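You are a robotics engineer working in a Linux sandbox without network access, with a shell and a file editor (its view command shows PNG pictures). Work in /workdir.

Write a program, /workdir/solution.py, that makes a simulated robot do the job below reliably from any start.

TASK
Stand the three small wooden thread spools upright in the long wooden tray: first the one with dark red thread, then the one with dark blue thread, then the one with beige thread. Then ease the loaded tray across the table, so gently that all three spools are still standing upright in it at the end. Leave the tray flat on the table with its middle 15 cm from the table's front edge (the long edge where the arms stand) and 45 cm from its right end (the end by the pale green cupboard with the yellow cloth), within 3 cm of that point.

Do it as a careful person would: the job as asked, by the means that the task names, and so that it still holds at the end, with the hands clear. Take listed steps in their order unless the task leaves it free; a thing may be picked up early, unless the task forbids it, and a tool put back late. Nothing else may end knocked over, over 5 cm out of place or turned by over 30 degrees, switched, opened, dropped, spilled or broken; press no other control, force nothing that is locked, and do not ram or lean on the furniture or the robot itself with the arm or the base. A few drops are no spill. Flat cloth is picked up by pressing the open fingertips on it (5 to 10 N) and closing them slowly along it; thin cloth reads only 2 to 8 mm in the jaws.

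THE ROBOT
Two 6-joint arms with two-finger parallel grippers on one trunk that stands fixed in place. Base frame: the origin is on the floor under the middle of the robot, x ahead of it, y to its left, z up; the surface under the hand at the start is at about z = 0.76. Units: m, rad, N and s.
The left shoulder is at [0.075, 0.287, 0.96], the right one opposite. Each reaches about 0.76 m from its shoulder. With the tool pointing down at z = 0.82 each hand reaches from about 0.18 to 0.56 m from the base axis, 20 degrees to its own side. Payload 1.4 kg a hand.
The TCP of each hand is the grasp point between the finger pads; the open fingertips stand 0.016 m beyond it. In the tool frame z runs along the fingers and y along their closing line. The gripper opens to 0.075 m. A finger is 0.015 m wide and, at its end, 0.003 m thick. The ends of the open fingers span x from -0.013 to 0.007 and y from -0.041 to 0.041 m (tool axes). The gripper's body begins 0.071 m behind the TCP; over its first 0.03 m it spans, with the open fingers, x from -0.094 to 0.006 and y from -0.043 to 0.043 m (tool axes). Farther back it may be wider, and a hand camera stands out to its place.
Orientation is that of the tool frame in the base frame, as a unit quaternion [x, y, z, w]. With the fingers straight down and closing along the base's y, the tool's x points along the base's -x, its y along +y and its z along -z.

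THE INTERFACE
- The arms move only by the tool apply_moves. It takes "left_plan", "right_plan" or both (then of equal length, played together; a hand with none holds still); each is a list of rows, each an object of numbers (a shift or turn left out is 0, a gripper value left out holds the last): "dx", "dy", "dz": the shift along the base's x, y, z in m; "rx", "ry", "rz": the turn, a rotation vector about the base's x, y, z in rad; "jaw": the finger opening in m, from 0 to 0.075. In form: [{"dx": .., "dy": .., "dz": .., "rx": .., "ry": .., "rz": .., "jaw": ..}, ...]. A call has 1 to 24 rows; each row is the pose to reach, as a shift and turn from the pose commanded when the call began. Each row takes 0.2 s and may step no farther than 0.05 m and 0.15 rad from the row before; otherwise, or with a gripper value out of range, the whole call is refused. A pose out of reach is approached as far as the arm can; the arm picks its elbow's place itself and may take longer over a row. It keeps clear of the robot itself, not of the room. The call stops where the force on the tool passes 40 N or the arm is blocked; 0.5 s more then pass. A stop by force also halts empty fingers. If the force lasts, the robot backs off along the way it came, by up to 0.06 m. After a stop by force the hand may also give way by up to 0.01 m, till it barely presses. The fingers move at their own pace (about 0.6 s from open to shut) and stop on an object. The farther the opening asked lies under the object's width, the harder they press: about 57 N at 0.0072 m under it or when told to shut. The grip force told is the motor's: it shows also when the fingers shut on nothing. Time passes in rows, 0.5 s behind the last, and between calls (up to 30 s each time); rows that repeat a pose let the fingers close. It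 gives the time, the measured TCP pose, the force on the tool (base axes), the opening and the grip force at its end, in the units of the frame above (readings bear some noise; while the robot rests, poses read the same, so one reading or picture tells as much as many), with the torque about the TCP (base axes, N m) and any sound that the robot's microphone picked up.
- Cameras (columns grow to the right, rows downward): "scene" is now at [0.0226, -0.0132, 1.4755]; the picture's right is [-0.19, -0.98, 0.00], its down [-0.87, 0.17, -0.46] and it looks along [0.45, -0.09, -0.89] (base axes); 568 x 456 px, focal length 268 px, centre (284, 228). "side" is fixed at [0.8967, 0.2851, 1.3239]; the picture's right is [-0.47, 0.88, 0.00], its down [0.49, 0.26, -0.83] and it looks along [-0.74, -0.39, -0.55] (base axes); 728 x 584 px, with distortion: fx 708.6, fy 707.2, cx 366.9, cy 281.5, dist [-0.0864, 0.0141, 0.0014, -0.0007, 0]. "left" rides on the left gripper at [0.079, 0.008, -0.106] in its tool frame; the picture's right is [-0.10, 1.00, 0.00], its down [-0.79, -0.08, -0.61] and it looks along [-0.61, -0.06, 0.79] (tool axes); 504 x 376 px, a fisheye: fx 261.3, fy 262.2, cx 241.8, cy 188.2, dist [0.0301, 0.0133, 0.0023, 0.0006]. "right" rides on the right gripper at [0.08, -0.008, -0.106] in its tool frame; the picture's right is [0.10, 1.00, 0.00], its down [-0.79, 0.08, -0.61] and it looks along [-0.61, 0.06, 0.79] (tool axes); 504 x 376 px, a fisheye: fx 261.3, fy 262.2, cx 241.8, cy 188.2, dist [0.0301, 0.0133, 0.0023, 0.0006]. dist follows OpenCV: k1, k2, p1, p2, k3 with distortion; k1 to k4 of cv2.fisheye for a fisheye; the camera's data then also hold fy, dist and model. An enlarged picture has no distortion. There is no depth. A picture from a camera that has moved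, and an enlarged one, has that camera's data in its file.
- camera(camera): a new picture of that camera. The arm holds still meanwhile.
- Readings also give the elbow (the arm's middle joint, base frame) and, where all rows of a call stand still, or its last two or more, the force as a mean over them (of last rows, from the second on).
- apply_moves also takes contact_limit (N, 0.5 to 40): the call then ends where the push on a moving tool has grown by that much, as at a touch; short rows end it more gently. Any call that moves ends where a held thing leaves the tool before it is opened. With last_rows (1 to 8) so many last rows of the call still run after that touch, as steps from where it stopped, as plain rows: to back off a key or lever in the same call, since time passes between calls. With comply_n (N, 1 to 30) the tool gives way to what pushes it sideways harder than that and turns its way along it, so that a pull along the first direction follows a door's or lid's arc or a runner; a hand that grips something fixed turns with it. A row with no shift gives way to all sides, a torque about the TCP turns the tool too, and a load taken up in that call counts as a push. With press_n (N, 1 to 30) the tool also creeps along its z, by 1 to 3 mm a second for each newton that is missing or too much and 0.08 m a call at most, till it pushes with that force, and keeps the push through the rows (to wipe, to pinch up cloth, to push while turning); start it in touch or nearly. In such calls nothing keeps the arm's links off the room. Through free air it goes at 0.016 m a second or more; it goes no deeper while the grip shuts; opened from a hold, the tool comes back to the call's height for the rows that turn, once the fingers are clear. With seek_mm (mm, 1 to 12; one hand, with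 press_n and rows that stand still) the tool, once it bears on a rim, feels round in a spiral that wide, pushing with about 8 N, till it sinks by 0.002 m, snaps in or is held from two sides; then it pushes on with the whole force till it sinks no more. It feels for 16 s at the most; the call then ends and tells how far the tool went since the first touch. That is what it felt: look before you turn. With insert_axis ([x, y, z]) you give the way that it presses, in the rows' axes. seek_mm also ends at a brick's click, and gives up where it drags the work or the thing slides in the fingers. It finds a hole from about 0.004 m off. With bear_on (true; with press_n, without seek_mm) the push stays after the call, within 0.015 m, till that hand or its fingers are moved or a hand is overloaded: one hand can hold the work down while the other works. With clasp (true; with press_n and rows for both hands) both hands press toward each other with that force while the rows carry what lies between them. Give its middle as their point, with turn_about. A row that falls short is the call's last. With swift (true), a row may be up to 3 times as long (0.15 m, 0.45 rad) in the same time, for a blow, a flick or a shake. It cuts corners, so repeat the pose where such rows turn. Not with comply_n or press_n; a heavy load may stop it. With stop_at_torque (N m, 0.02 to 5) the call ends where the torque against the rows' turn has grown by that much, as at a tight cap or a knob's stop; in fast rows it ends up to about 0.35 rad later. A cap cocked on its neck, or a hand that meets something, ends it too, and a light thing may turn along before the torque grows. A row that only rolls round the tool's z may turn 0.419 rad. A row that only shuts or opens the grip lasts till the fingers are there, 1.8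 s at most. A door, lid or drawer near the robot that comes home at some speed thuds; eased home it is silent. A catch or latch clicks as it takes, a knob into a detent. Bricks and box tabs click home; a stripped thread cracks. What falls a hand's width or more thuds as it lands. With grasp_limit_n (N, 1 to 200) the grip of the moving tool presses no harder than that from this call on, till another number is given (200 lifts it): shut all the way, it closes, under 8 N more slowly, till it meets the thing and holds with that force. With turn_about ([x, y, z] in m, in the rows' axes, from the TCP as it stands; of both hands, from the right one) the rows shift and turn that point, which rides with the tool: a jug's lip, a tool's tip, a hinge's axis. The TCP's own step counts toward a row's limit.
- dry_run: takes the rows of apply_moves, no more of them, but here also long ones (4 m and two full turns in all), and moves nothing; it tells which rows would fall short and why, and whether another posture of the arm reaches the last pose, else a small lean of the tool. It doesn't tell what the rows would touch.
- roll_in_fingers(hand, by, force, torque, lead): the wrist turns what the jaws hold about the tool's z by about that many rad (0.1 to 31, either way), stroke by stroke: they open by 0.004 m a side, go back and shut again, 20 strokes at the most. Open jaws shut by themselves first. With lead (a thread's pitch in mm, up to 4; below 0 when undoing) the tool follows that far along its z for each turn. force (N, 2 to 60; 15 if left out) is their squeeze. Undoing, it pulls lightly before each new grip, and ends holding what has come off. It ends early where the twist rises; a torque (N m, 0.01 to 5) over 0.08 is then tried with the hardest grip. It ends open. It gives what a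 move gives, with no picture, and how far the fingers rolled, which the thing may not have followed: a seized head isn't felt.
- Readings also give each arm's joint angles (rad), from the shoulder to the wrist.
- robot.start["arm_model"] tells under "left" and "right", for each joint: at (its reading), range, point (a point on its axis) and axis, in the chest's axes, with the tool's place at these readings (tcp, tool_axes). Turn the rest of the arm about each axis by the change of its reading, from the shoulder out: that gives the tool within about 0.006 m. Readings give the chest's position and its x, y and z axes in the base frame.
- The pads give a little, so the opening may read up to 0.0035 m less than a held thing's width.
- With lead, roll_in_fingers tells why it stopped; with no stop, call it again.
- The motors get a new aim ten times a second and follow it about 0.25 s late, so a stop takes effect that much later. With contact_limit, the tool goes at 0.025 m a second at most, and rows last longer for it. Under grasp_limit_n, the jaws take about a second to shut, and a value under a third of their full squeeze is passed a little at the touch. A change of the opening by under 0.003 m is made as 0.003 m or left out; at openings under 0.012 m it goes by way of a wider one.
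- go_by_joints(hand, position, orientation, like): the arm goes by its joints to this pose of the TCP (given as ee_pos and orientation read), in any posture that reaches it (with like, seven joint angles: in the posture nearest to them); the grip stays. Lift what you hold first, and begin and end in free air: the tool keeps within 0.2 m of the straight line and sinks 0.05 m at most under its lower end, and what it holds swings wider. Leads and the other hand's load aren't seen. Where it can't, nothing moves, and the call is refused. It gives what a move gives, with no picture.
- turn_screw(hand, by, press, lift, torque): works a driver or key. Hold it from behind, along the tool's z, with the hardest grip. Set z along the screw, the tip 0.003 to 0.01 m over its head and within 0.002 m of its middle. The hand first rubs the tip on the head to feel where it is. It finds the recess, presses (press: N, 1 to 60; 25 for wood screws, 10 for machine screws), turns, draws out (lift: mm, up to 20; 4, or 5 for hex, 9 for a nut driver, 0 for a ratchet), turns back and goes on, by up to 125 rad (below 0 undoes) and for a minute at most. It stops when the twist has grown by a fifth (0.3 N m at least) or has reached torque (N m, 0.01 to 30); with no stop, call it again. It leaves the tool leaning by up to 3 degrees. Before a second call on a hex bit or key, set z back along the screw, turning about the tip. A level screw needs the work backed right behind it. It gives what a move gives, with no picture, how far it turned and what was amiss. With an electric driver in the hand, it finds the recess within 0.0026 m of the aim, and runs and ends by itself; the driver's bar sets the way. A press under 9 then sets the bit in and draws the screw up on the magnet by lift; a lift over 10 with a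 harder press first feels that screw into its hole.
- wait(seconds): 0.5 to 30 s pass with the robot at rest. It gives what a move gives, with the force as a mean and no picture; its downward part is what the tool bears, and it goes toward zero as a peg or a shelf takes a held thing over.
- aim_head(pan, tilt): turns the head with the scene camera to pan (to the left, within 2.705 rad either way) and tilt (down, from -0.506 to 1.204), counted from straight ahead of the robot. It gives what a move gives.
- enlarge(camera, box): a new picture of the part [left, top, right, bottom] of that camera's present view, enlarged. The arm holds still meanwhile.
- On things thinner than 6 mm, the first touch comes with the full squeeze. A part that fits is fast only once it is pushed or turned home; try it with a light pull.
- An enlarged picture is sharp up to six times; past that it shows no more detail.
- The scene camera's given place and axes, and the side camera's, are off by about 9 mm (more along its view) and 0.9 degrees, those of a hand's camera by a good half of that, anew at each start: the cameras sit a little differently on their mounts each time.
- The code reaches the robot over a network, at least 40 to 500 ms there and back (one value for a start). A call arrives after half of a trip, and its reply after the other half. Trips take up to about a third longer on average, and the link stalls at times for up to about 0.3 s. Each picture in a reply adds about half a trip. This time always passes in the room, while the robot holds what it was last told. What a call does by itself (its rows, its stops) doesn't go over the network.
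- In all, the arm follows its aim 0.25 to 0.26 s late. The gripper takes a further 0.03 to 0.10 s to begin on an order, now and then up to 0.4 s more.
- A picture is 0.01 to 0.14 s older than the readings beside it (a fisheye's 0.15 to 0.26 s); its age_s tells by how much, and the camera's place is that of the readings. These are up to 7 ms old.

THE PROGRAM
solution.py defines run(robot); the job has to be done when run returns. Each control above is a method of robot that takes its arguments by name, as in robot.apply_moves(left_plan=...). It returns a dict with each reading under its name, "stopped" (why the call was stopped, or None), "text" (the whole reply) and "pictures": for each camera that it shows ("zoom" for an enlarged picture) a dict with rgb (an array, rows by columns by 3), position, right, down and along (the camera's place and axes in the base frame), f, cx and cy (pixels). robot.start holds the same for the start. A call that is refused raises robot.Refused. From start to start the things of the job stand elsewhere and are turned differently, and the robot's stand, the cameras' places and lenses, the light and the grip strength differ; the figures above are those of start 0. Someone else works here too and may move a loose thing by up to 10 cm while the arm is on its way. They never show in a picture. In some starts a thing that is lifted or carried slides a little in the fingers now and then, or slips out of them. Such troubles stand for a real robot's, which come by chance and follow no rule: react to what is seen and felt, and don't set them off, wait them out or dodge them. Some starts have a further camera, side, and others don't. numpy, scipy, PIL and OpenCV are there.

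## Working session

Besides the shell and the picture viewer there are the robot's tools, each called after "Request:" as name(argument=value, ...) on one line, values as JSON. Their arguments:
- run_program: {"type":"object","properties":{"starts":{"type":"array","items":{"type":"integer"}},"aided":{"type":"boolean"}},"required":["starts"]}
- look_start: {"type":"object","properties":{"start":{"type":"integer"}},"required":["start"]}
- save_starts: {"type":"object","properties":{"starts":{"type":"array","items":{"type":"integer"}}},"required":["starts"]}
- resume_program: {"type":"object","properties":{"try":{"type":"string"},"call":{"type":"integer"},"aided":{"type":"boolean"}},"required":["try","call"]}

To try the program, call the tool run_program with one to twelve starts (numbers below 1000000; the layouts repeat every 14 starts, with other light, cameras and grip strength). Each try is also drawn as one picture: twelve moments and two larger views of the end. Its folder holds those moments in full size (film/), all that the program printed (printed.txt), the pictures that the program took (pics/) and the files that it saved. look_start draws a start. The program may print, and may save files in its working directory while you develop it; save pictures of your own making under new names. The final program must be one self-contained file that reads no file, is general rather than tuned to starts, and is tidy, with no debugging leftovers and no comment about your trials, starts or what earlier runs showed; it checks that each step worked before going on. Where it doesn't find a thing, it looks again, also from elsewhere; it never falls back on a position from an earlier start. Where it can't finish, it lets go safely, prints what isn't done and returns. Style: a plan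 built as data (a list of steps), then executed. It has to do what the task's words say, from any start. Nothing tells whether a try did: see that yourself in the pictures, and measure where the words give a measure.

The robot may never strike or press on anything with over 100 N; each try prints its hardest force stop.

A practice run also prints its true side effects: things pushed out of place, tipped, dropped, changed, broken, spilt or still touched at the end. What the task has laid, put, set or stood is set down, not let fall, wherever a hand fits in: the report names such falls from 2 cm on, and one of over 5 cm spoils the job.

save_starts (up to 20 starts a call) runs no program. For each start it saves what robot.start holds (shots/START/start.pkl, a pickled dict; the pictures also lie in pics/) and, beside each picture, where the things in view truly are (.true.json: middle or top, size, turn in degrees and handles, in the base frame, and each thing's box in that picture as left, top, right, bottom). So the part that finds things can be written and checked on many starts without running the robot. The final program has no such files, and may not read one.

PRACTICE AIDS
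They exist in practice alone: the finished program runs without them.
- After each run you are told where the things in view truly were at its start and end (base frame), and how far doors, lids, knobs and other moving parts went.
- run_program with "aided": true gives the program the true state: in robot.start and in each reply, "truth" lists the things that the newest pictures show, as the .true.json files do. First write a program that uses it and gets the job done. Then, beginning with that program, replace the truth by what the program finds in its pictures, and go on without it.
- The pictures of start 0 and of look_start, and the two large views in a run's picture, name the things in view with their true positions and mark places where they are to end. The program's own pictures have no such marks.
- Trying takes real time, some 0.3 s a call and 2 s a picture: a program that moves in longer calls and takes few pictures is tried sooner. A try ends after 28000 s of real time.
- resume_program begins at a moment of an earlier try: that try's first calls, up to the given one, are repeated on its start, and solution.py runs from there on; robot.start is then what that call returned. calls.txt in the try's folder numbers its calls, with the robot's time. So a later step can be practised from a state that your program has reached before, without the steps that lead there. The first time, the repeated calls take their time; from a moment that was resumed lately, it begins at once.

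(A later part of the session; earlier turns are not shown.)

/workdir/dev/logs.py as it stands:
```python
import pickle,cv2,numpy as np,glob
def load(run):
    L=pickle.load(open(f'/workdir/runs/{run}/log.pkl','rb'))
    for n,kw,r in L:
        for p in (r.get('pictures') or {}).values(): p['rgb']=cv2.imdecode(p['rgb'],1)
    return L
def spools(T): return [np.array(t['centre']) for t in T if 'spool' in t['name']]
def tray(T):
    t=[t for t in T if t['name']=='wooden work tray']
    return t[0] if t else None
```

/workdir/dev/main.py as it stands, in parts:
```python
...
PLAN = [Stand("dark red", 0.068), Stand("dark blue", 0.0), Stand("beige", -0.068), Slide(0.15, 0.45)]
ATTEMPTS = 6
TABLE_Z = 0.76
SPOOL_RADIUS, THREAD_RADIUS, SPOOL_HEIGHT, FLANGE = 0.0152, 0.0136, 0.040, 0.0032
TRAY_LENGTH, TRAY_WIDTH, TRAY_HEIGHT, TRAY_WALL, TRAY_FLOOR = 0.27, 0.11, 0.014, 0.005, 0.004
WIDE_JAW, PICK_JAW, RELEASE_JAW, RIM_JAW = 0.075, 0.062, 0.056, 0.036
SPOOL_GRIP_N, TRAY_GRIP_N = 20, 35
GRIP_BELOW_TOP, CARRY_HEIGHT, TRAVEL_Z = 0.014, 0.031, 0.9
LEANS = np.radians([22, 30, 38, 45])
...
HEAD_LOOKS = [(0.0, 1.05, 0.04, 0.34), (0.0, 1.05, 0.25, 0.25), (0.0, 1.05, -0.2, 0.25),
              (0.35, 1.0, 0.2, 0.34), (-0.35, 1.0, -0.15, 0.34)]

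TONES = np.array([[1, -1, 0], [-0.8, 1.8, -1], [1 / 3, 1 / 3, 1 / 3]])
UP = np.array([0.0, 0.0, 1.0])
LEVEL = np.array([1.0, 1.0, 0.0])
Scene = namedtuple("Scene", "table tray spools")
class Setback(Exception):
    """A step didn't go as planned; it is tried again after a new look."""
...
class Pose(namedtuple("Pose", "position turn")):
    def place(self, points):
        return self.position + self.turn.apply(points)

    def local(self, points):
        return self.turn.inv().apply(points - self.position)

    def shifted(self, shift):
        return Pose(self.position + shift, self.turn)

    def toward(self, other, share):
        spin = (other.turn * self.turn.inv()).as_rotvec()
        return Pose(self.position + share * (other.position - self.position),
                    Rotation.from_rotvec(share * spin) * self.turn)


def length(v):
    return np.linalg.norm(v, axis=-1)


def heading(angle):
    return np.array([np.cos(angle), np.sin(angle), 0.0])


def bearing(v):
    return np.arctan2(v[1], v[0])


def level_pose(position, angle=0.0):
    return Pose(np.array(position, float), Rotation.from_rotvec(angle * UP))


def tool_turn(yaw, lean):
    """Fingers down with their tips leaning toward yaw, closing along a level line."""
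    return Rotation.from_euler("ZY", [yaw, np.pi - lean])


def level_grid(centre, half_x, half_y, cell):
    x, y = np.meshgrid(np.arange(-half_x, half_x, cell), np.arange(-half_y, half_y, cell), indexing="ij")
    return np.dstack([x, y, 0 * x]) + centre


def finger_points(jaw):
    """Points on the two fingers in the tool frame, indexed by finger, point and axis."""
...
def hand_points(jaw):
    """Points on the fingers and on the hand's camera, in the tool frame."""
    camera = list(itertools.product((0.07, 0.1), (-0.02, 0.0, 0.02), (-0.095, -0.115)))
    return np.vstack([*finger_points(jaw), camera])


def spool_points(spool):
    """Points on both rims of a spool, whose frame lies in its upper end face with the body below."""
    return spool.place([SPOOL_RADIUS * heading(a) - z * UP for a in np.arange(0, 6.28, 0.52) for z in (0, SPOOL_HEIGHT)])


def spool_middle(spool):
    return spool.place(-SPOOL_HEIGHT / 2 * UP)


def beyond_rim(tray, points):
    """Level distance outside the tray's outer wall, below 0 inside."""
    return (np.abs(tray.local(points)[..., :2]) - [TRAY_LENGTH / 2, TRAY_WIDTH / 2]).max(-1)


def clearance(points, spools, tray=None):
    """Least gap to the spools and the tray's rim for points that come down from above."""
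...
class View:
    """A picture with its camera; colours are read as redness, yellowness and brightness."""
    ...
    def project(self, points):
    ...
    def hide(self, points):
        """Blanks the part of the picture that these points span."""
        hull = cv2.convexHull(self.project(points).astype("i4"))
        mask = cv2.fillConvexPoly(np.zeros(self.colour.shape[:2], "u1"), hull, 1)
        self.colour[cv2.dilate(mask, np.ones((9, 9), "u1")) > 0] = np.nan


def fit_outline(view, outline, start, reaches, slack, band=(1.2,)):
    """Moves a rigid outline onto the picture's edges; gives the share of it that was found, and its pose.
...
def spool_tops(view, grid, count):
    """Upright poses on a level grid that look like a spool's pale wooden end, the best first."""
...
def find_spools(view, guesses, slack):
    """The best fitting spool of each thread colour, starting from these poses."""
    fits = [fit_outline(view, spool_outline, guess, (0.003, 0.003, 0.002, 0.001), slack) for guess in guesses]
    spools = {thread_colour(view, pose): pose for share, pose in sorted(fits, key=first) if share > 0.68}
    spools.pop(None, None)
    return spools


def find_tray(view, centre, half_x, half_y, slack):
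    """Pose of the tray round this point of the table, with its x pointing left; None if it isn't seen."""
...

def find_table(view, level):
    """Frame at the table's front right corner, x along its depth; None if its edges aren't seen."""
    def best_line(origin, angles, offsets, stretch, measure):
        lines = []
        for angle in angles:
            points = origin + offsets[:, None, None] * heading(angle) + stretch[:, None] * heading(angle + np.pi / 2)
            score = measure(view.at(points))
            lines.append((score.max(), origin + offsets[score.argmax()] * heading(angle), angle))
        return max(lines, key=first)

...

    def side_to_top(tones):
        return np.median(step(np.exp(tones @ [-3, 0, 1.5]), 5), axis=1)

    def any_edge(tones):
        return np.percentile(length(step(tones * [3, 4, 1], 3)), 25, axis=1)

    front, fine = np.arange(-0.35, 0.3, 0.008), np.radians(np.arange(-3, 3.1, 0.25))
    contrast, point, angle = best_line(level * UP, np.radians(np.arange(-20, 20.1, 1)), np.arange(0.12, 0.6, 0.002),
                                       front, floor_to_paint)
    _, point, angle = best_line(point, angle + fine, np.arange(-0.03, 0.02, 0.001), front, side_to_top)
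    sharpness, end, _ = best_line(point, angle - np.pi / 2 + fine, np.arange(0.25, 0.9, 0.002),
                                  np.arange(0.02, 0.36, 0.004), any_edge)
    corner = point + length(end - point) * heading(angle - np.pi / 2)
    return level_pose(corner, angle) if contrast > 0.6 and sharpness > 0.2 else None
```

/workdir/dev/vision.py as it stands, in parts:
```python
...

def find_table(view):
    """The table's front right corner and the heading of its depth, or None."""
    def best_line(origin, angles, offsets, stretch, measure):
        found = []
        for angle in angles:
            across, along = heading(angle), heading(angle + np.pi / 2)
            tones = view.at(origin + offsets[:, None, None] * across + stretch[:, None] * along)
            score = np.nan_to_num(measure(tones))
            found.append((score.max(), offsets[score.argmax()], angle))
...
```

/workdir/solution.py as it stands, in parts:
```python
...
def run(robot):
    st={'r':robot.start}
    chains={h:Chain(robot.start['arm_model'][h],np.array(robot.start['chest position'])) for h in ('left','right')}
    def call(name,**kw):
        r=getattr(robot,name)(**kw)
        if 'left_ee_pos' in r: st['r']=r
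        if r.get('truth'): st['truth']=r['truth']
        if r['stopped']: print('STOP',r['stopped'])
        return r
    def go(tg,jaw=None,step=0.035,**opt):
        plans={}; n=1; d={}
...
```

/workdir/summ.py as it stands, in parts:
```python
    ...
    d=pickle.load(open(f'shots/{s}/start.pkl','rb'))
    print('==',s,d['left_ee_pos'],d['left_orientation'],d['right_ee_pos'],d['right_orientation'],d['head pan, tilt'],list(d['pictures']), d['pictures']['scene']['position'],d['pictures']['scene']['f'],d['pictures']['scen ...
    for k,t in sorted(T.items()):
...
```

```bash
cd /workdir/dev; python3 - <<'E'
from logs import *
S=load('006_start4')[0][2]; print(np.round(S['arm_model']['left']['range'],2).tolist(), S['head pan, tilt'])
s=open('main.py').read()
s=s.replace("def find_table(view, level):","def find_table(view):").replace("best_line(level * UP, np.radians(np.arange(-20, 20.1, 1)), np.arange(0.12, 0.6, 0.002),\n                                       front, floor_to_paint)","best_line(TABLE_Z * UP, np.radians(np.arange(-20, 21)), np.arange(0.12, 0.6, 0.002),\n                                       front, floor_to_paint)")
s+='''

# ---------------------------------------------------------------- arms

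class Arm:
    """One arm with its latest readings, its reach, its moves and its camera."""

    def __init__(self, robot, side):
        self.robot, self.side = robot, side
        model, chest = robot.start["arm_model"][side], np.array(robot.start["chest position"])
        free = np.ptp(model["range"], axis=1) > 0
        self.joints, self.limits, self.axes = (np.array(model[key])[free] for key in ("at", "range", "axis"))
        self.axes /= length(self.axes)[:, None]
        self.pivots = np.array(model["point"])[free] + chest
        self.tool = Pose(model["tcp"] + chest, Rotation.from_matrix(np.transpose(model["tool_axes"])))
        outward = 1 if side == "left" else -1
        self.rest = Pose(np.array([0.17, 0.52 * outward, 0.98]), tool_turn(0.9 * outward, 0.2))
        self.mount_share, self.mount_shift = 0.6, np.zeros(3)
        self.read(robot.start)
        if side in robot.start["pictures"]:
            self.calibrate(robot.start["pictures"][side])

    def read(self, reply):
        self.pose = Pose(np.array(reply[f"{self.side}_ee_pos"]), Rotation.from_quat(reply[f"{self.side}_orientation"]))
        self.width = reply[f"{self.side}_grip_width"]

    @property
    def holds_spool(self):
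        return 0.022 < self.width < 0.036

    def strain(self, poses):
        """For each pose 0 where it is easy to reach, more where the arm is stretched, infinite out of reach."""
        goal, goal_turn = np.array([p.position for p in poses]), Rotation.concatenate([p.turn for p in poses])
        joints = np.tile(self.joints, (len(poses), 1))
        for _ in range(25):
            turn, offset, axes, pivots = Rotation.identity(len(poses)), 0, [], []
            for angle, axis, pivot in zip((joints - self.joints).T, self.axes, self.pivots):
                axes.append(turn.apply(axis))
                pivots.append(turn.apply(pivot) + offset)
                turn = turn * Rotation.from_rotvec(np.outer(angle, axis))
                offset = pivots[-1] - turn.apply(pivot)
            position, axes = turn.apply(self.tool.position) + offset, np.stack(axes, 1)
            error = np.c_[goal - position, 0.2 * (goal_turn * (turn * self.tool.turn).inv()).as_rotvec()]
            jacobian = np.concatenate([np.cross(axes, position[:, None] - np.stack(pivots, 1)), 0.2 * axes], 2)
            change = np.linalg.solve(jacobian @ jacobian.transpose(0, 2, 1) + 1e-4 * np.eye(6),
                                     jacobian @ error[..., None])[..., 0]
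            change /= np.maximum(1, np.abs(change).max(1, keepdims=True) / 0.3)
            joints = np.clip(joints + change, self.limits[:, 0] + 0.08, self.limits[:, 1] - 0.08)
        elbow = joints[:, 2]
        return np.where((length(error) < 0.001) & (elbow > 0.55), 2 * np.maximum(1.1 - elbow, 0), np.inf)

    def facing(self, point):
        return bearing(point - self.pivots[0])

    def send(self, rows, **options):
        reply = self.robot.apply_moves(**{f"{self.side}_plan": rows}, **options)
        self.read(reply)
        if reply["stopped"]:
            raise Setback(f"the {self.side} arm was stopped ({reply['stopped']})")

    def shift(self, shift, spin=0 * UP, pace=0.01):
        """One call of even rows, each at most pace long."""
        count = int(max(length(shift) / pace, length(spin) / 0.1)) + 1
        rows = np.outer(np.arange(1, count + 1)[:24] / count, np.r_[shift, spin])
        self.send([dict(zip(("dx", "dy", "dz", "rx", "ry", "rz"), row)) for row in rows.tolist()])

    def move(self, goal, stride, pace, within=0.003):
        """Goes straight to goal. The joints are soft, so each stride aims anew from where the tool has got to."""
        start = self.pose
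        legs = int(max(length(goal.position - start.position) / stride, (goal.turn * start.turn.inv()).magnitude())) + 1
        for leg in range(1, legs + 4):
            aim = start.toward(goal, min(leg / legs, 1))
            if leg > legs and length(aim.position - self.pose.position) < within:
                break
            self.shift(aim.position - self.pose.position, (aim.turn * self.pose.turn.inv()).as_rotvec(), pace)

    def open(self, jaw):
        self.send([{"jaw": jaw}])

    def grip(self, force):
        self.send([{"jaw": 0.0}], grasp_limit_n=force)

    def rise(self, height):
        self.move(self.pose.shifted(height * UP), 0.012, 0.006, 0.004)

    def travel(self, goal):
        self.move(goal, 0.3, 0.035, 0.02)

    def touch_down(self, goal):
        """Lowers the tool to goal, then on in small steps until it is held up."""
        self.move(goal.shifted(0.005 * UP), 0.015, 0.005)
        lag = 0.0
        while lag < 0.006:
            before = self.pose.position[2]
            if before < goal.position[2] - 0.015:
                raise Setback("nothing to set the spool on")
            self.shift(-0.004 * UP, pace=0.002)
            sunk = before - self.pose.position[2]
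            lag = lag + 0.004 - sunk if sunk < 0.0025 else 0.0

    def park(self):
        """Takes the hand up and aside, out of the head camera's view."""
        if length(self.pose.position - self.rest.position) < 0.05:
            return
        if self.pose.position[2] < TRAVEL_Z - 0.07:
            self.rise(TRAVEL_Z - 0.065 - self.pose.position[2])
        if self.pose.position[2] < TRAVEL_Z - 0.02:
            self.travel(Pose(self.pose.position * LEVEL + TRAVEL_Z * UP, self.pose.turn))
        self.travel(self.rest)
        if self.width < WIDE_JAW - 0.003:
            self.open(WIDE_JAW)

    def calibrate(self, picture):
        """Learns how the camera sits on its mount from where the open fingers show in it."""
        if self.width > WIDE_JAW - 0.002:
            share, seen = fit_outline(View(picture), finger_outline, self.pose, (0.014, 0.007, 0.003, 0.002),
                                      [0.006] * 3 + [0.001] * 3)
            if share > self.mount_share:
                self.mount_share, self.mount_shift = share, -self.pose.local(seen.position)

    def look(self):
        picture = self.robot.camera(camera=self.side)["pictures"][self.side]
        self.calibrate(picture)
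        return View(picture, self.pose.turn.apply(self.mount_shift))

    def see_spools(self, expected):
        """The spools that stand round the expected one."""
        view = self.look()
        guesses = spool_tops(view, level_grid(expected.position, 0.11, 0.11, 0.0015), 8)
        return find_spools(view, [expected, *guesses], HAND_SPOOL_SLACK)

    def see_held(self, view, held):
        """The held spool's pose in the tool frame, as it may have slid."""
        expected = self.pose.carrying(held)
        share, spool = max((fit_outline(view, spool_outline, expected.shifted(-sag * UP), (0.004, 0.003, 0.002, 0.001),
                                        [0.005] * 3 + [0.07, 0.07, 0.01]) for sag in (0, 0.005, 0.01, 0.015)), key=first)
        return self.pose.holding(spool) if share > 0.7 else held

    def see_tray(self, view, expected, held=None):
        for finger in finger_points(self.width):
            view.hide(self.pose.place(finger))
        view.hide(self.pose.place([(x, y, z) for x, z in ((-0.094, -0.052), (0.007, -0.052), (0.007, -0.08))
                                   for y in (-0.06, 0.06)]))
        if held:
            view.hide(spool_points(self.pose.carrying(held)))
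        return find_tray(view, expected.position, 0.18, 0.26, HAND_TRAY_SLACK)


# ---------------------------------------------------------------- choosing poses

def crowding(gap):
    """Cost of passing something by this gap."""
    return np.inf if gap < 0.002 else (max(0.025 - gap, 0) / 0.008) ** 2


def cheapest(arm, options, way):
    """The (cost, pose, ...) option that costs least once the arm's strain along the way from its pose is added."""
    options = [option for option in options if np.isfinite(option[0])]
    if not options:
        return np.inf, None
    strain = arm.strain([option[1].shifted(shift) for option in options for shift in way])
    return min(((cost + extra, *rest) for (cost, *rest), extra in zip(options, strain.reshape(-1, len(way)).max(1))),
               key=first)


def grip_pose(spool, turn):
    return Pose(spool.position - GRIP_BELOW_TOP * UP, turn)


def best_grip(arm, spool, lean, others, tray):
    """Cost and tool pose for taking a standing spool with this lean."""
    options = []
    for swing in np.radians(np.arange(-75, 76, 15)):
        tool = grip_pose(spool, tool_turn(arm.facing(spool.position) + swing, lean))
        sight = np.linspace(spool_middle(spool), tool.place(HAND_CAMERA), 12)
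        options.append((abs(swing) * 1.5 + crowding(clearance(tool.place(hand_points(PICK_JAW)), others, tray))
                        + (clearance(sight, others) < 0.012), tool))
    return cheapest(arm, options, [0 * UP, 0.1 * UP])


def best_slot(arm, held, slot, others, tray):
    """Cost and tool pose for standing the held spool in the tray, as near to its slot as may be."""
    axis, options = held.turn.apply(UP), []
    lean = np.clip(np.arctan2(-axis[0], -axis[2]), *np.radians([12, 50]))
    for along, swing, extra in itertools.product(np.linspace(-0.085, 0.085, 11), np.radians([0, -20, 20, -40, 40]),
                                                 np.radians([0, 8])):
        spot = tray.place([along, 0, TRAY_FLOOR])
        turn = tool_turn(arm.facing(spot) + swing, lean + extra)
        tool = Pose(spot - turn.apply(held.place(-SPOOL_HEIGHT * UP)), turn)
        gap = clearance(np.vstack([tool.place(hand_points(RELEASE_JAW)), spool_points(tool.carrying(held))]), others, tray)
        options.append((abs(along - slot) * 80 + abs(swing) * 1.5 + extra * 15 + crowding(gap), tool))
    return cheapest(arm, options, [0 * UP, 0.06 * UP])


def route(start, goal, held, others):
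    """Waypoints for a carry: low and round the other spools where there is room, else over them."""
    load = np.vstack([hand_points(2 * SPOOL_RADIUS), spool_points(held)])
    across = heading(bearing(goal.position - start.position) + np.pi / 2)

    def gap(*poses):
        return min(clearance(a.toward(b, share).place(load) - 0.012 * UP, others)
                   for a, b in zip(poses, poses[1:]) for share in np.linspace(0, 1, 15))

    needed = min(0.016, 0.8 * gap(start, start), 0.8 * gap(goal, goal))
    if gap(start, goal) >= needed:
        return [goal]
    for aside, share in itertools.product((0.025, -0.025, 0.05, -0.05, 0.08, -0.08), (0.5, 0.25, 0.75, 0.0, 1.0)):
        via = start.toward(goal, share).shifted(aside * across)
        if gap(start, via, goal) >= needed:
            return [via, goal]
    return [start.shifted(0.028 * UP), goal.shifted(0.028 * UP), goal]


def rim_pose(tray, end, across, lean):
    """Tool pose for pinching an end wall of the tray, the fingertips just above its floor."""
    turn = tool_turn(bearing(tray.turn.apply(heading(0))) - np.pi / 2, lean)
    drop = turn.apply(hand_points(RIM_JAW))[:, 2].min()
    return Pose(tray.place([end * (TRAY_LENGTH - TRAY_WALL) / 2, across, TRAY_FLOOR + 0.001]) - drop * UP, turn)


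def best_rim_grip(arm, scene, shift):
    """Cost, tool pose and rim_pose arguments for sliding the tray by shift."""
    options = []
    for grip in itertools.product((-1, 1), (0.015, 0.035), LEANS):
        tool = rim_pose(scene.tray, *grip)
        gap = clearance(tool.place(hand_points(RIM_JAW)), scene.spools.values())
        pushing = scene.tray.local(tool.position + shift)[0] * grip[0] < TRAY_LENGTH / 2 - 0.02
        options.append((crowding(gap) + 2 * pushing + 40 * grip[1] + 3 * grip[2], tool, grip))
    return cheapest(arm, options, [0 * UP, 0.09 * UP, shift, shift + 0.06 * UP])


# ---------------------------------------------------------------- the job

def in_tray(spool, tray):
    return beyond_rim(tray, spool_middle(spool)) < 0


def tray_offset(step, scene):
    """The shift that would bring the tray's middle to its place."""
    return (scene.table.place([step.from_front, step.from_right, 0]) - scene.tray.position) * LEVEL


def holds(step, scene):
    if not scene.tray:
        return False
    if isinstance(step, Slide):
        return scene.table is not None and length(tray_offset(step, scene)) < 0.012
    return step.thread in scene.spools and in_tray(scene.spools[step.thread], scene.tray)


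class Job:
    def __init__(self, robot):
        self.robot, self.gaze = robot, None
        self.arms = [Arm(robot, "left"), Arm(robot, "right")]

    def head_views(self, pan, tilt, middle, half):
        """The head camera's whole view, and an enlarged one of a stretch of the table."""
        if self.gaze != (pan, tilt):
            self.gaze = pan, tilt
            self.robot.aim_head(pan=pan, tilt=tilt)
        whole = View(self.robot.camera(camera="scene")["pictures"]["scene"])
        corners = whole.project(np.array([(x, middle + y, TABLE_Z) for x in (0.24, 0.7) for y in (-half, half)]))
        box = np.clip([corners.min(0), corners.max(0)], 0, whole.size - 1).astype(int)
        return whole, View(self.robot.enlarge(camera="scene", box=box.ravel().tolist())["pictures"]["zoom"],
                           white=whole.white)

    def survey(self):
        """Looks over the table with the hands out of the way, and again elsewhere while something is missing."""
        for arm in self.arms:
            arm.park()
        table, tray, spools = None, None, {}
        for pan, tilt, middle, half in HEAD_LOOKS:
            whole, close = self.head_views(pan, tilt, middle, half)
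            seen = find_tray(close, np.array([0.48, middle, 0]), 0.24, half + 0.05, HEAD_TRAY_SLACK)
            if seen:
                # The tray's known size tells how far off the camera's given height is.
                error = (seen.position[2] - TABLE_Z) * UP
                whole.origin, close.origin = whole.origin - error, close.origin - error
                tray = tray or seen.shifted(-error)
            table = table or find_table(whole)
            if table:
                grid = level_grid([0.17, middle - table.position[1], SPOOL_HEIGHT], 0.19, half + 0.08, 0.0015)
                guesses = spool_tops(close, table.place(grid.reshape(-1, 3)).reshape(grid.shape), 16)
                spools = find_spools(close, guesses, HEAD_SPOOL_SLACK) | spools
            if table and tray and len(spools) == sum(isinstance(step, Stand) for step in PLAN):
                break
        return Scene(table, tray, spools)

    def stand(self, step, scene):
        if step.thread not in scene.spools or not scene.tray:
            raise Setback("the spool or the tray is not to be seen")
        spool, tray = scene.spools[step.thread], scene.tray
        others = [pose for thread, pose in scene.spools.items() if thread != step.thread]
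        options = []
        for arm, lean in itertools.product(self.arms, LEANS):
            cost, tool = best_grip(arm, spool, lean, others, tray)
            if np.isfinite(cost):
                options.append((cost + best_slot(arm, tool.holding(spool), step.slot, others, tray)[0] + 4 * lean, arm, tool))
        cost, arm, tool = min(options, key=first, default=(np.inf, None, None))
        if not np.isfinite(cost):
            raise Setback("no hand can take the spool to the tray")

        seen, neighbours = self.home_in(arm, tool.turn, step.thread, spool)
        offset = (seen.position - spool.position) * LEVEL
        others = [other.shifted(offset) for other in others] + neighbours
        held = self.take(arm, tool.turn, step.thread, seen, others)
        origin = arm.pose
        try:
            self.deliver(arm, held, step.slot, others, tray.shifted(offset))
        except Setback:
            if arm.holds_spool:
                self.carry(arm, origin.shifted(CARRY_HEIGHT * UP), held, others)
                arm.touch_down(origin)
            raise
        finally:
            if arm.holds_spool:
                arm.open(RELEASE_JAW)

    @staticmethod
    def home_in(arm, turn, thread, spool):
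        """Brings the open hand just over the spool; gives its pose and its neighbours as the hand sees them."""
        arm.travel(grip_pose(spool, turn).shifted(0.1 * UP))
        for leeway in (0.035, 0.014, 0.008, 0.008, 0.008):
            seen = arm.see_spools(spool)
            if thread not in seen or length((seen[thread].position - spool.position) * LEVEL) > leeway:
                raise Setback("the spool is not where it was")
            spool = seen.pop(thread)
            over = grip_pose(spool, turn).shifted(0.042 * UP)
            if length(over.position - arm.pose.position) < 0.006:
                return spool, list(seen.values())
            arm.move(over, 0.04, 0.015)
        raise Setback("the hand doesn't come to rest over the spool")

    @staticmethod
    def take(arm, turn, thread, spool, others):
        """Lowers the hand round the spool and grips it; gives its pose in the tool frame."""
        if clearance(grip_pose(spool, turn).place(hand_points(PICK_JAW)), others) < 0:
            raise Setback("another spool is in the fingers' way")
        arm.open(PICK_JAW)
        arm.move(grip_pose(spool, turn), 0.025, 0.008)
        seen = arm.see_spools(spool).get(thread)
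        if not seen or length(seen.position - spool.position) > 0.012:
            raise Setback("the spool is not between the fingers")
        if length(grip_pose(seen, turn).position - arm.pose.position) > 0.004:
            arm.move(grip_pose(seen, turn), 0.025, 0.004)
        arm.grip(SPOOL_GRIP_N)
        if not arm.holds_spool:
            arm.open(PICK_JAW)
            raise Setback("the fingers missed the spool")
        held = arm.pose.holding(seen)
        return Pose(held.position * [1, 0, 1], held.turn)

    @staticmethod
    def carry(arm, goal, held, others):
        for waypoint in route(arm.pose, goal, held, others):
            arm.move(waypoint, 0.035, 0.012, 0.005)
            if not arm.holds_spool:
                raise Setback("the spool slipped out")

    def deliver(self, arm, held, slot, others, tray):
        """Lifts the held spool, carries it over the tray as the hand sees it there, and sets it down."""
        arm.rise(CARRY_HEIGHT)
        held = arm.see_held(arm.look(), held)
        for looked in range(5):
            cost, tool = best_slot(arm, held, slot, others, tray)
            if not np.isfinite(cost):
                raise Setback("no free place in the tray is in reach")
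            if looked and length((tool.position - arm.pose.position) * LEVEL) < 0.012:
                return arm.touch_down(tool)
            self.carry(arm, tool.shifted((CARRY_HEIGHT - TRAY_FLOOR) * UP), held, others)
            view = arm.look()
            held = arm.see_held(view, held)
            seen = arm.see_tray(view, tray, held)
            if not seen:
                raise Setback("the tray is not where it was")
            others = [seen.carrying(tray.holding(other)) if in_tray(other, tray) else other for other in others]
            tray = seen
        raise Setback("the hand doesn't come to rest over the tray")

    def slide(self, step, scene):
        if not (scene.table and scene.tray):
            raise Setback("the tray or the table's edges are not to be seen")
        for share in (1.0, 0.7, 0.4):
            shift = share * tray_offset(step, scene)
            (cost, tool, *grip), arm = min(((best_rim_grip(arm, scene, shift), arm) for arm in self.arms),
                                           key=lambda option: option[0][0])
            if np.isfinite(cost):
                break
        else:
            raise Setback("no hand can take the tray by its rim")

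        tray = scene.tray
        arm.travel(tool.shifted(0.09 * UP))
        for leeway in (0.04, 0.015, 0.01, 0.01):
            tray = arm.see_tray(arm.look(), tray)
            if not tray or length((rim_pose(tray, *grip[0]).position - tool.position) * LEVEL) > leeway:
                raise Setback("the tray is not where it was")
            tool = rim_pose(tray, *grip[0])
            if length(tool.position + 0.045 * UP - arm.pose.position) < 0.008:
                break
            arm.move(tool.shifted(0.045 * UP), 0.04, 0.015)
        arm.open(RIM_JAW)
        arm.move(tool, 0.025, 0.006, 0.005)
        try:
            arm.grip(TRAY_GRIP_N)
            if not 0.002 < arm.width < 0.009:
                raise Setback("the fingers missed the tray's rim")
            arm.move(arm.pose.shifted(shift), 0.04, 0.005)
        finally:
            if arm.width > 0.002:
                arm.open(RIM_JAW)

    def carry_out(self, plan):
        """Works on the first step that doesn't hold and looks anew after each go; gives the steps left undone."""
        actions, goes = {Stand: self.stand, Slide: self.slide}, dict.fromkeys(plan, 0)
        while True:
            scene = self.survey()
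            undone = [step for step in plan if not holds(step, scene)]
            if not undone or goes[undone[0]] == ATTEMPTS:
                return undone
            step = undone[0]
            goes[step] += 1
            try:
                actions[type(step)](step, scene)
            except Setback as setback:
                print(f"{step}: {setback}; looking again")


def run(robot):
    undone = Job(robot).carry_out(PLAN)
    print(f"Not done: {undone}" if undone else "Done: the spools stand in the tray, and the tray is in its place.")
'''
s=s.replace('''    def shifted(self, shift):
''','''    def carrying(self, held):
        """Where a thing is that has the pose held in this frame."""
        return Pose(self.place(held.position), self.turn * held.turn)

    def holding(self, thing):
        """A thing's pose in this frame."""
        return Pose(self.local(thing.position), self.turn.inv() * thing.turn)

    def shifted(self, shift):
''')
s=s.replace('''TONES = np''','''# Expected errors of a first guess: position (m) and turn (rad).
HEAD_SPOOL_SLACK, HAND_SPOOL_SLACK = (0.01, 0.01, 0.003, 0.01, 0.01, 0.01), (0.01, 0.01, 0.01, 0.07, 0.07, 0.01)
HEAD_TRAY_SLACK, HAND_TRAY_SLACK = (0.02, 0.02, 0.012, 0.01, 0.01, 0.1), (0.02, 0.02, 0.008, 0.05, 0.05, 0.1)
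HAND_CAMERA = (0.08, 0.0, -0.106)

TONES = np''')
open('main.py','w').write(s)
E
cat > logwrap.py <<'E'


# ---- development harness (not part of the final program) ----
import pickle as _pickle, traceback as _tb, builtins as _b
np.set_printoptions(precision=1, suppress=True, linewidth=200)
_out = open('out.txt', 'w')
def _log(*a): _b.print(*a, file=_out, flush=True)
def print(*a): _log('PRINT', *a); _b.print(*a)
def _mm(p): return None if p is None else '%s/%s' % (np.round(1000 * p.position).astype(int), np.degrees(p.turn.as_rotvec()).round().astype(int))
class _Rec:
    def __init__(s, robot):
        s._r = robot; s.start = robot.start; s.Refused = robot.Refused
        s.log = [('start', {}, robot.start)]; s.pos = {h: np.array(robot.start[h + '_ee_pos']) for h in ('left', 'right')}
    def __getattr__(s, name):
        f = getattr(s._r, name)
        def call(**kw):
            r = f(**kw); s.log.append((name, kw, r)); n = len(s.log) - 1
            if name == 'apply_moves':
                h = 'left' if 'left_plan' in kw else 'right'; row = kw[h + '_plan'][-1]
                d = np.array([row.get(k, 0) for k in ('dx', 'dy', 'dz')]); p = np.array(r[h + '_ee_pos'])
                _log(f"{n} {r['time']:.1f} {h[0]} d{1000*d} at{1000*p} err{1000*(p-s.pos[h]-d)} F{np.array(r[h+'_contact_force'])} w{1000*r[h+'_grip_width']:.1f}", r['stopped'] or '')
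                s.pos[h] = p
            elif r.get('truth') and name == 'camera':
                _log(n, kw['camera'], 'truth', *[np.round(1000 * np.array(t['centre'])).astype(int) for t in r['truth'] if 'spool' in t['name'] or t['name'] == 'wooden work tray'])
            else: _log(n, name, kw)
            return r
        return call
def _trace(owner, name, show):
    f = owner[name] if isinstance(owner, dict) else getattr(owner, name)
    def g(*a, **k):
        r = f(*a, **k); t = show(r, *a)
        if t: _log('   ', name, t)
        return r
    if isinstance(owner, dict): owner[name] = g
    else: setattr(owner, name, g)
_shares = []
_trace(globals(), 'fit_outline', lambda r, *a: _shares.append(round(float(r[0]), 2)))
def _top(n):
    s = sorted(_shares)[::-1][:n]; _shares.clear(); return s
_trace(globals(), 'find_spools', lambda r, *a: f"{ {k: _mm(v) for k, v in r.items()} } {_top(5)}")
_trace(globals(), 'find_tray', lambda r, *a: f"{_mm(r)} {_top(2)}")
_trace(globals(), 'find_table', lambda r, *a: f"{_mm(r)}")
_trace(globals(), 'route', lambda r, *a: f"{[_mm(p) for p in r]}" if len(r) > 1 else None)
_trace(Arm, 'see_held', lambda r, *a: f"{_mm(a[2])} -> {_mm(r)} {_top(2)}")
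_trace(Arm, 'calibrate', lambda r, s, *a: f"{_top(1)} {s.mount_share:.2f} {1000*s.mount_shift}" if _shares else None)
_trace(Arm, 'touch_down', lambda r, s, g: f"goal {_mm(g)} reached {_mm(s.pose)}")
_run = run
def run(robot):
    rec = _Rec(robot)
    try:
        _run(rec)
    except BaseException:
        _log(_tb.format_exc()); raise
    finally:
        out = []
        for n, kw, r in rec.log:
            r = dict(r)
            if r.get('pictures'):
                r['pictures'] = {c: dict(p, rgb=cv2.imencode('.png', p['rgb'])[1]) for c, p in r['pictures'].items()}
            out.append((n, kw, r))
        _pickle.dump(out, open('log.pkl', 'wb'))
E
cat > build.sh <<'E'
cat /workdir/dev/main.py "$@" /workdir/dev/logwrap.py > /workdir/solution.py
E
sh build.sh; cat > t11.py <<'E'
from logs import *; from view import RUNS
from main import *
import time
class Stop(Exception): pass
class Fake:
    def __init__(s,L): s.start=L[0][2]; s.L=L
    def aim_head(s,**k): pass
    def camera(s,camera): return s.L[3][2]
    def enlarge(s,**k): return s.L[4][2]
Arm.park=lambda s:None
def hi(arm,turn,*a): raise Stop(arm.side,np.degrees(turn.as_euler('ZYX')).round())
Job.home_in=staticmethod(hi)
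for run in RUNS[:14]:
    L=load(run); j=Job(Fake(L)); sc=j.survey(); out=[]
    for st in PLAN[:3]:
        t=time.time()
        try: j.stand(st,sc)
        except Stop as e: out.append((e.args[0],e.args[1].tolist(),round(time.time()-t,1)))
        sc.spools[st.thread]=level_pose(sc.tray.place([st.slot,0,0.044]))
    print(run,out,[ (lambda r:(round(r[0],1),r[2:]))(best_rim_grip(a,sc,tray_offset(PLAN[3],sc))) for a in j.arms][1])
E
python3 t11.py
```

```text
[[-2.58, 3.02], [-1.54, 2.06], [0.0, 0.0], [0.03, 3.05], [-1.54, 1.54], [0.03, 3.11], [-2.06, 2.06]] [-0.454, 0.949]
005_start0 [('left', [143.0, 22.0, 180.0], 1.2), ('left', [177.0, 22.0, 180.0], 1.0), ('right', [-134.0, 22.0, 180.0], 0.7)] (np.float64(2.0), ((-1, 0.015, np.float64(0.3839724354387525)),))
006_start1 [('left', [169.0, 22.0, 180.0], 0.7), ('left', [153.0, 22.0, -180.0], 0.9), ('right', [-143.0, 30.0, -180.0], 0.6)] (np.float64(2.0), ((-1, 0.015, np.float64(0.3839724354387525)),))
006_start2 [('left', [157.0, 22.0, 180.0], 0.8), ('left', [139.0, 22.0, 180.0], 0.7), ('right', [-155.0, 22.0, -180.0], 0.6)] (np.float64(2.0), ((-1, 0.015, np.float64(0.3839724354387525)),))
006_start3 [('left', [162.0, 22.0, 180.0], 0.7), ('right', [-132.0, 38.0, -180.0], 0.8), ('right', [-151.0, 30.0, -180.0], 0.6)] (np.float64(2.0), ((-1, 0.015, np.float64(0.3839724354387525)),))
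006_start4 [('left', [164.0, 22.0, -180.0], 0.7), ('left', [149.0, 22.0, 180.0], 0.7), ('right', [-143.0, 30.0, -180.0], 0.6)] (np.float64(2.0), ((-1, 0.015, np.float64(0.3839724354387525)),))
006_start5 [('left', [143.0, 22.0, -180.0], 0.8), ('left', [133.0, 22.0, 180.0], 0.7), ('right', [-157.0, 22.0, -180.0], 0.5)] (np.float64(2.0), ((-1, 0.015, np.float64(0.3839724354387525)),))
006_start6 [('left', [140.0, 22.0, 180.0], 1.1), ('left', [175.0, 22.0, 180.0], 0.9), ('left', [119.0, 22.0, -180.0], 0.7)] (np.float64(2.0), ((-1, 0.015, np.float64(0.3839724354387525)),))
006_start7 [('left', [174.0, 22.0, 180.0], 0.6), ('left', [151.0, 22.0, 180.0], 0.8), ('left', [129.0, 22.0, 180.0], 0.8)] (np.float64(2.2), ((-1, 0.015, np.float64(0.3839724354387525)),))
006_start8 [('left', [164.0, 22.0, 180.0], 1.0), ('left', [150.0, 22.0, -180.0], 0.9), ('right', [-127.0, 22.0, -180.0], 0.9)] (np.float64(2.0), ((-1, 0.015, np.float64(0.3839724354387525)),))
006_start9 [('left', [145.0, 22.0, 180.0], 0.9), ('right', [-131.0, 22.0, -180.0], 0.7), ('right', [-153.0, 22.0, -180.0], 0.6)] (np.float64(2.0), ((-1, 0.015, np.float64(0.3839724354387525)),))
005_start10 [('left', [166.0, 22.0, 180.0], 0.6), ('left', [153.0, 22.0, 180.0], 0.7), ('right', [-151.0, 45.0, -180.0], 0.5)] (np.float64(2.9), ((-1, 0.015, np.float64(0.6632251157578453)),))
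006_start11 [('left', [170.0, 22.0, 180.0], 0.5), ('left', [128.0, 22.0, 180.0], 0.8), ('right', [-141.0, 38.0, -180.0], 0.7)] (np.float64(2.3), ((-1, 0.015, np.float64(0.5235987755982988)),))
006_start12 [('left', [155.0, 22.0, 180.0], 1.0), ('left', [134.0, 22.0, 180.0], 0.9), ('right', [-155.0, 30.0, 180.0], 0.5)] (np.float64(2.0), ((-1, 0.015, np.float64(0.3839724354387525)),))
006_start13 [('left', [174.0, 22.0, -180.0], 0.6), ('left', [123.0, 22.0, 180.0], 0.8), ('left', [161.0, 22.0, 180.0], 0.6)] (np.float64(2.5), ((-1, 0.015, np.float64(0.5235987755982988)),))
```

Request:
run_program(starts=[0], aided=true)

```text
start 0: the program ran to its end; ended at 471 s after 472 calls; force stops 0; side effects: none; picture: runs/008_start0/film.png
truly, at the start (base frame, m): wooden thread spool middle [0.302, 0.116, 0.78], turned 17.0 degrees; work tray top [0.504, 0.009, 0.764], turned -90.0 degrees; wooden thread spool middle [0.412, 0.065, 0.78], turned -11.0 degrees; wooden thread spool middle [0.286, -0.077, 0.78], turned -73.0 degrees; wooden work tray middle [0.504, 0.009, 0.767], turned -90.0 degrees; craft table front strip top [0.4, 0.25, 0.76], turned -90.0 degrees; flat glue brush middle [0.608, -0.085, 0.764], turned 73.0 degrees; felt-faced presser middle [0.68, -0.135, 0.792], turned -90.0 degrees; craft heat tool middle [0.63, -0.331, 0.786], turned -90.0 degrees; navy backing disc middle [0.612, 0.109, 0.761], turned -90.0 degrees; lid middle [0.725, -0.055, 0.83], turned -90.0 degrees
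truly, at the end (base frame, m): wooden thread spool middle [0.507, 0.075, 0.784], turned 26.0 degrees; work tray top [0.504, 0.009, 0.764], turned -90.0 degrees; wooden thread spool middle [0.505, 0.012, 0.784], turned -62.0 degrees; wooden thread spool middle [0.286, -0.077, 0.78], turned -73.0 degrees; wooden work tray middle [0.504, 0.009, 0.767], turned -90.0 degrees; craft table front strip top [0.4, 0.25, 0.76], turned -90.0 degrees
truly, parts that move: punch lever turns from -18 (shut) to 8 (open) degrees: -18 at the start, -18 to -18 on the way, -18 at the end; punch drawer slides from 0 (shut) to 135 (open) mm: 0 at the start, 0 to 0 on the way, 0 at the end; heat tool switch slides from 0 (shut) to 10 (open) mm: 0 at the start, 0 to 0 on the way, 0 at the end
Stand(thread='beige', slot=-0.068): the hand doesn't come to rest over the spool; looking again
Stand(thread='beige', slot=-0.068): the hand doesn't come to rest over the spool; looking again
Stand(thread='beige', slot=-0.068): the hand doesn't come to rest over the spool; looking again
Stand(thread='beige', slot=-0.068): the hand doesn't come to rest over the spool; looking again
Stand(thread='beige', slot=-0.068): the hand doesn't come to rest over the spool; looking again
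Stand(thread='beige', slot=-0.068): the hand doesn't come to rest over the spool; looking again
Not done: [Stand(thread='beige', slot=-0.068), Slide(from_front=0.15, from_right=0.45)]
```

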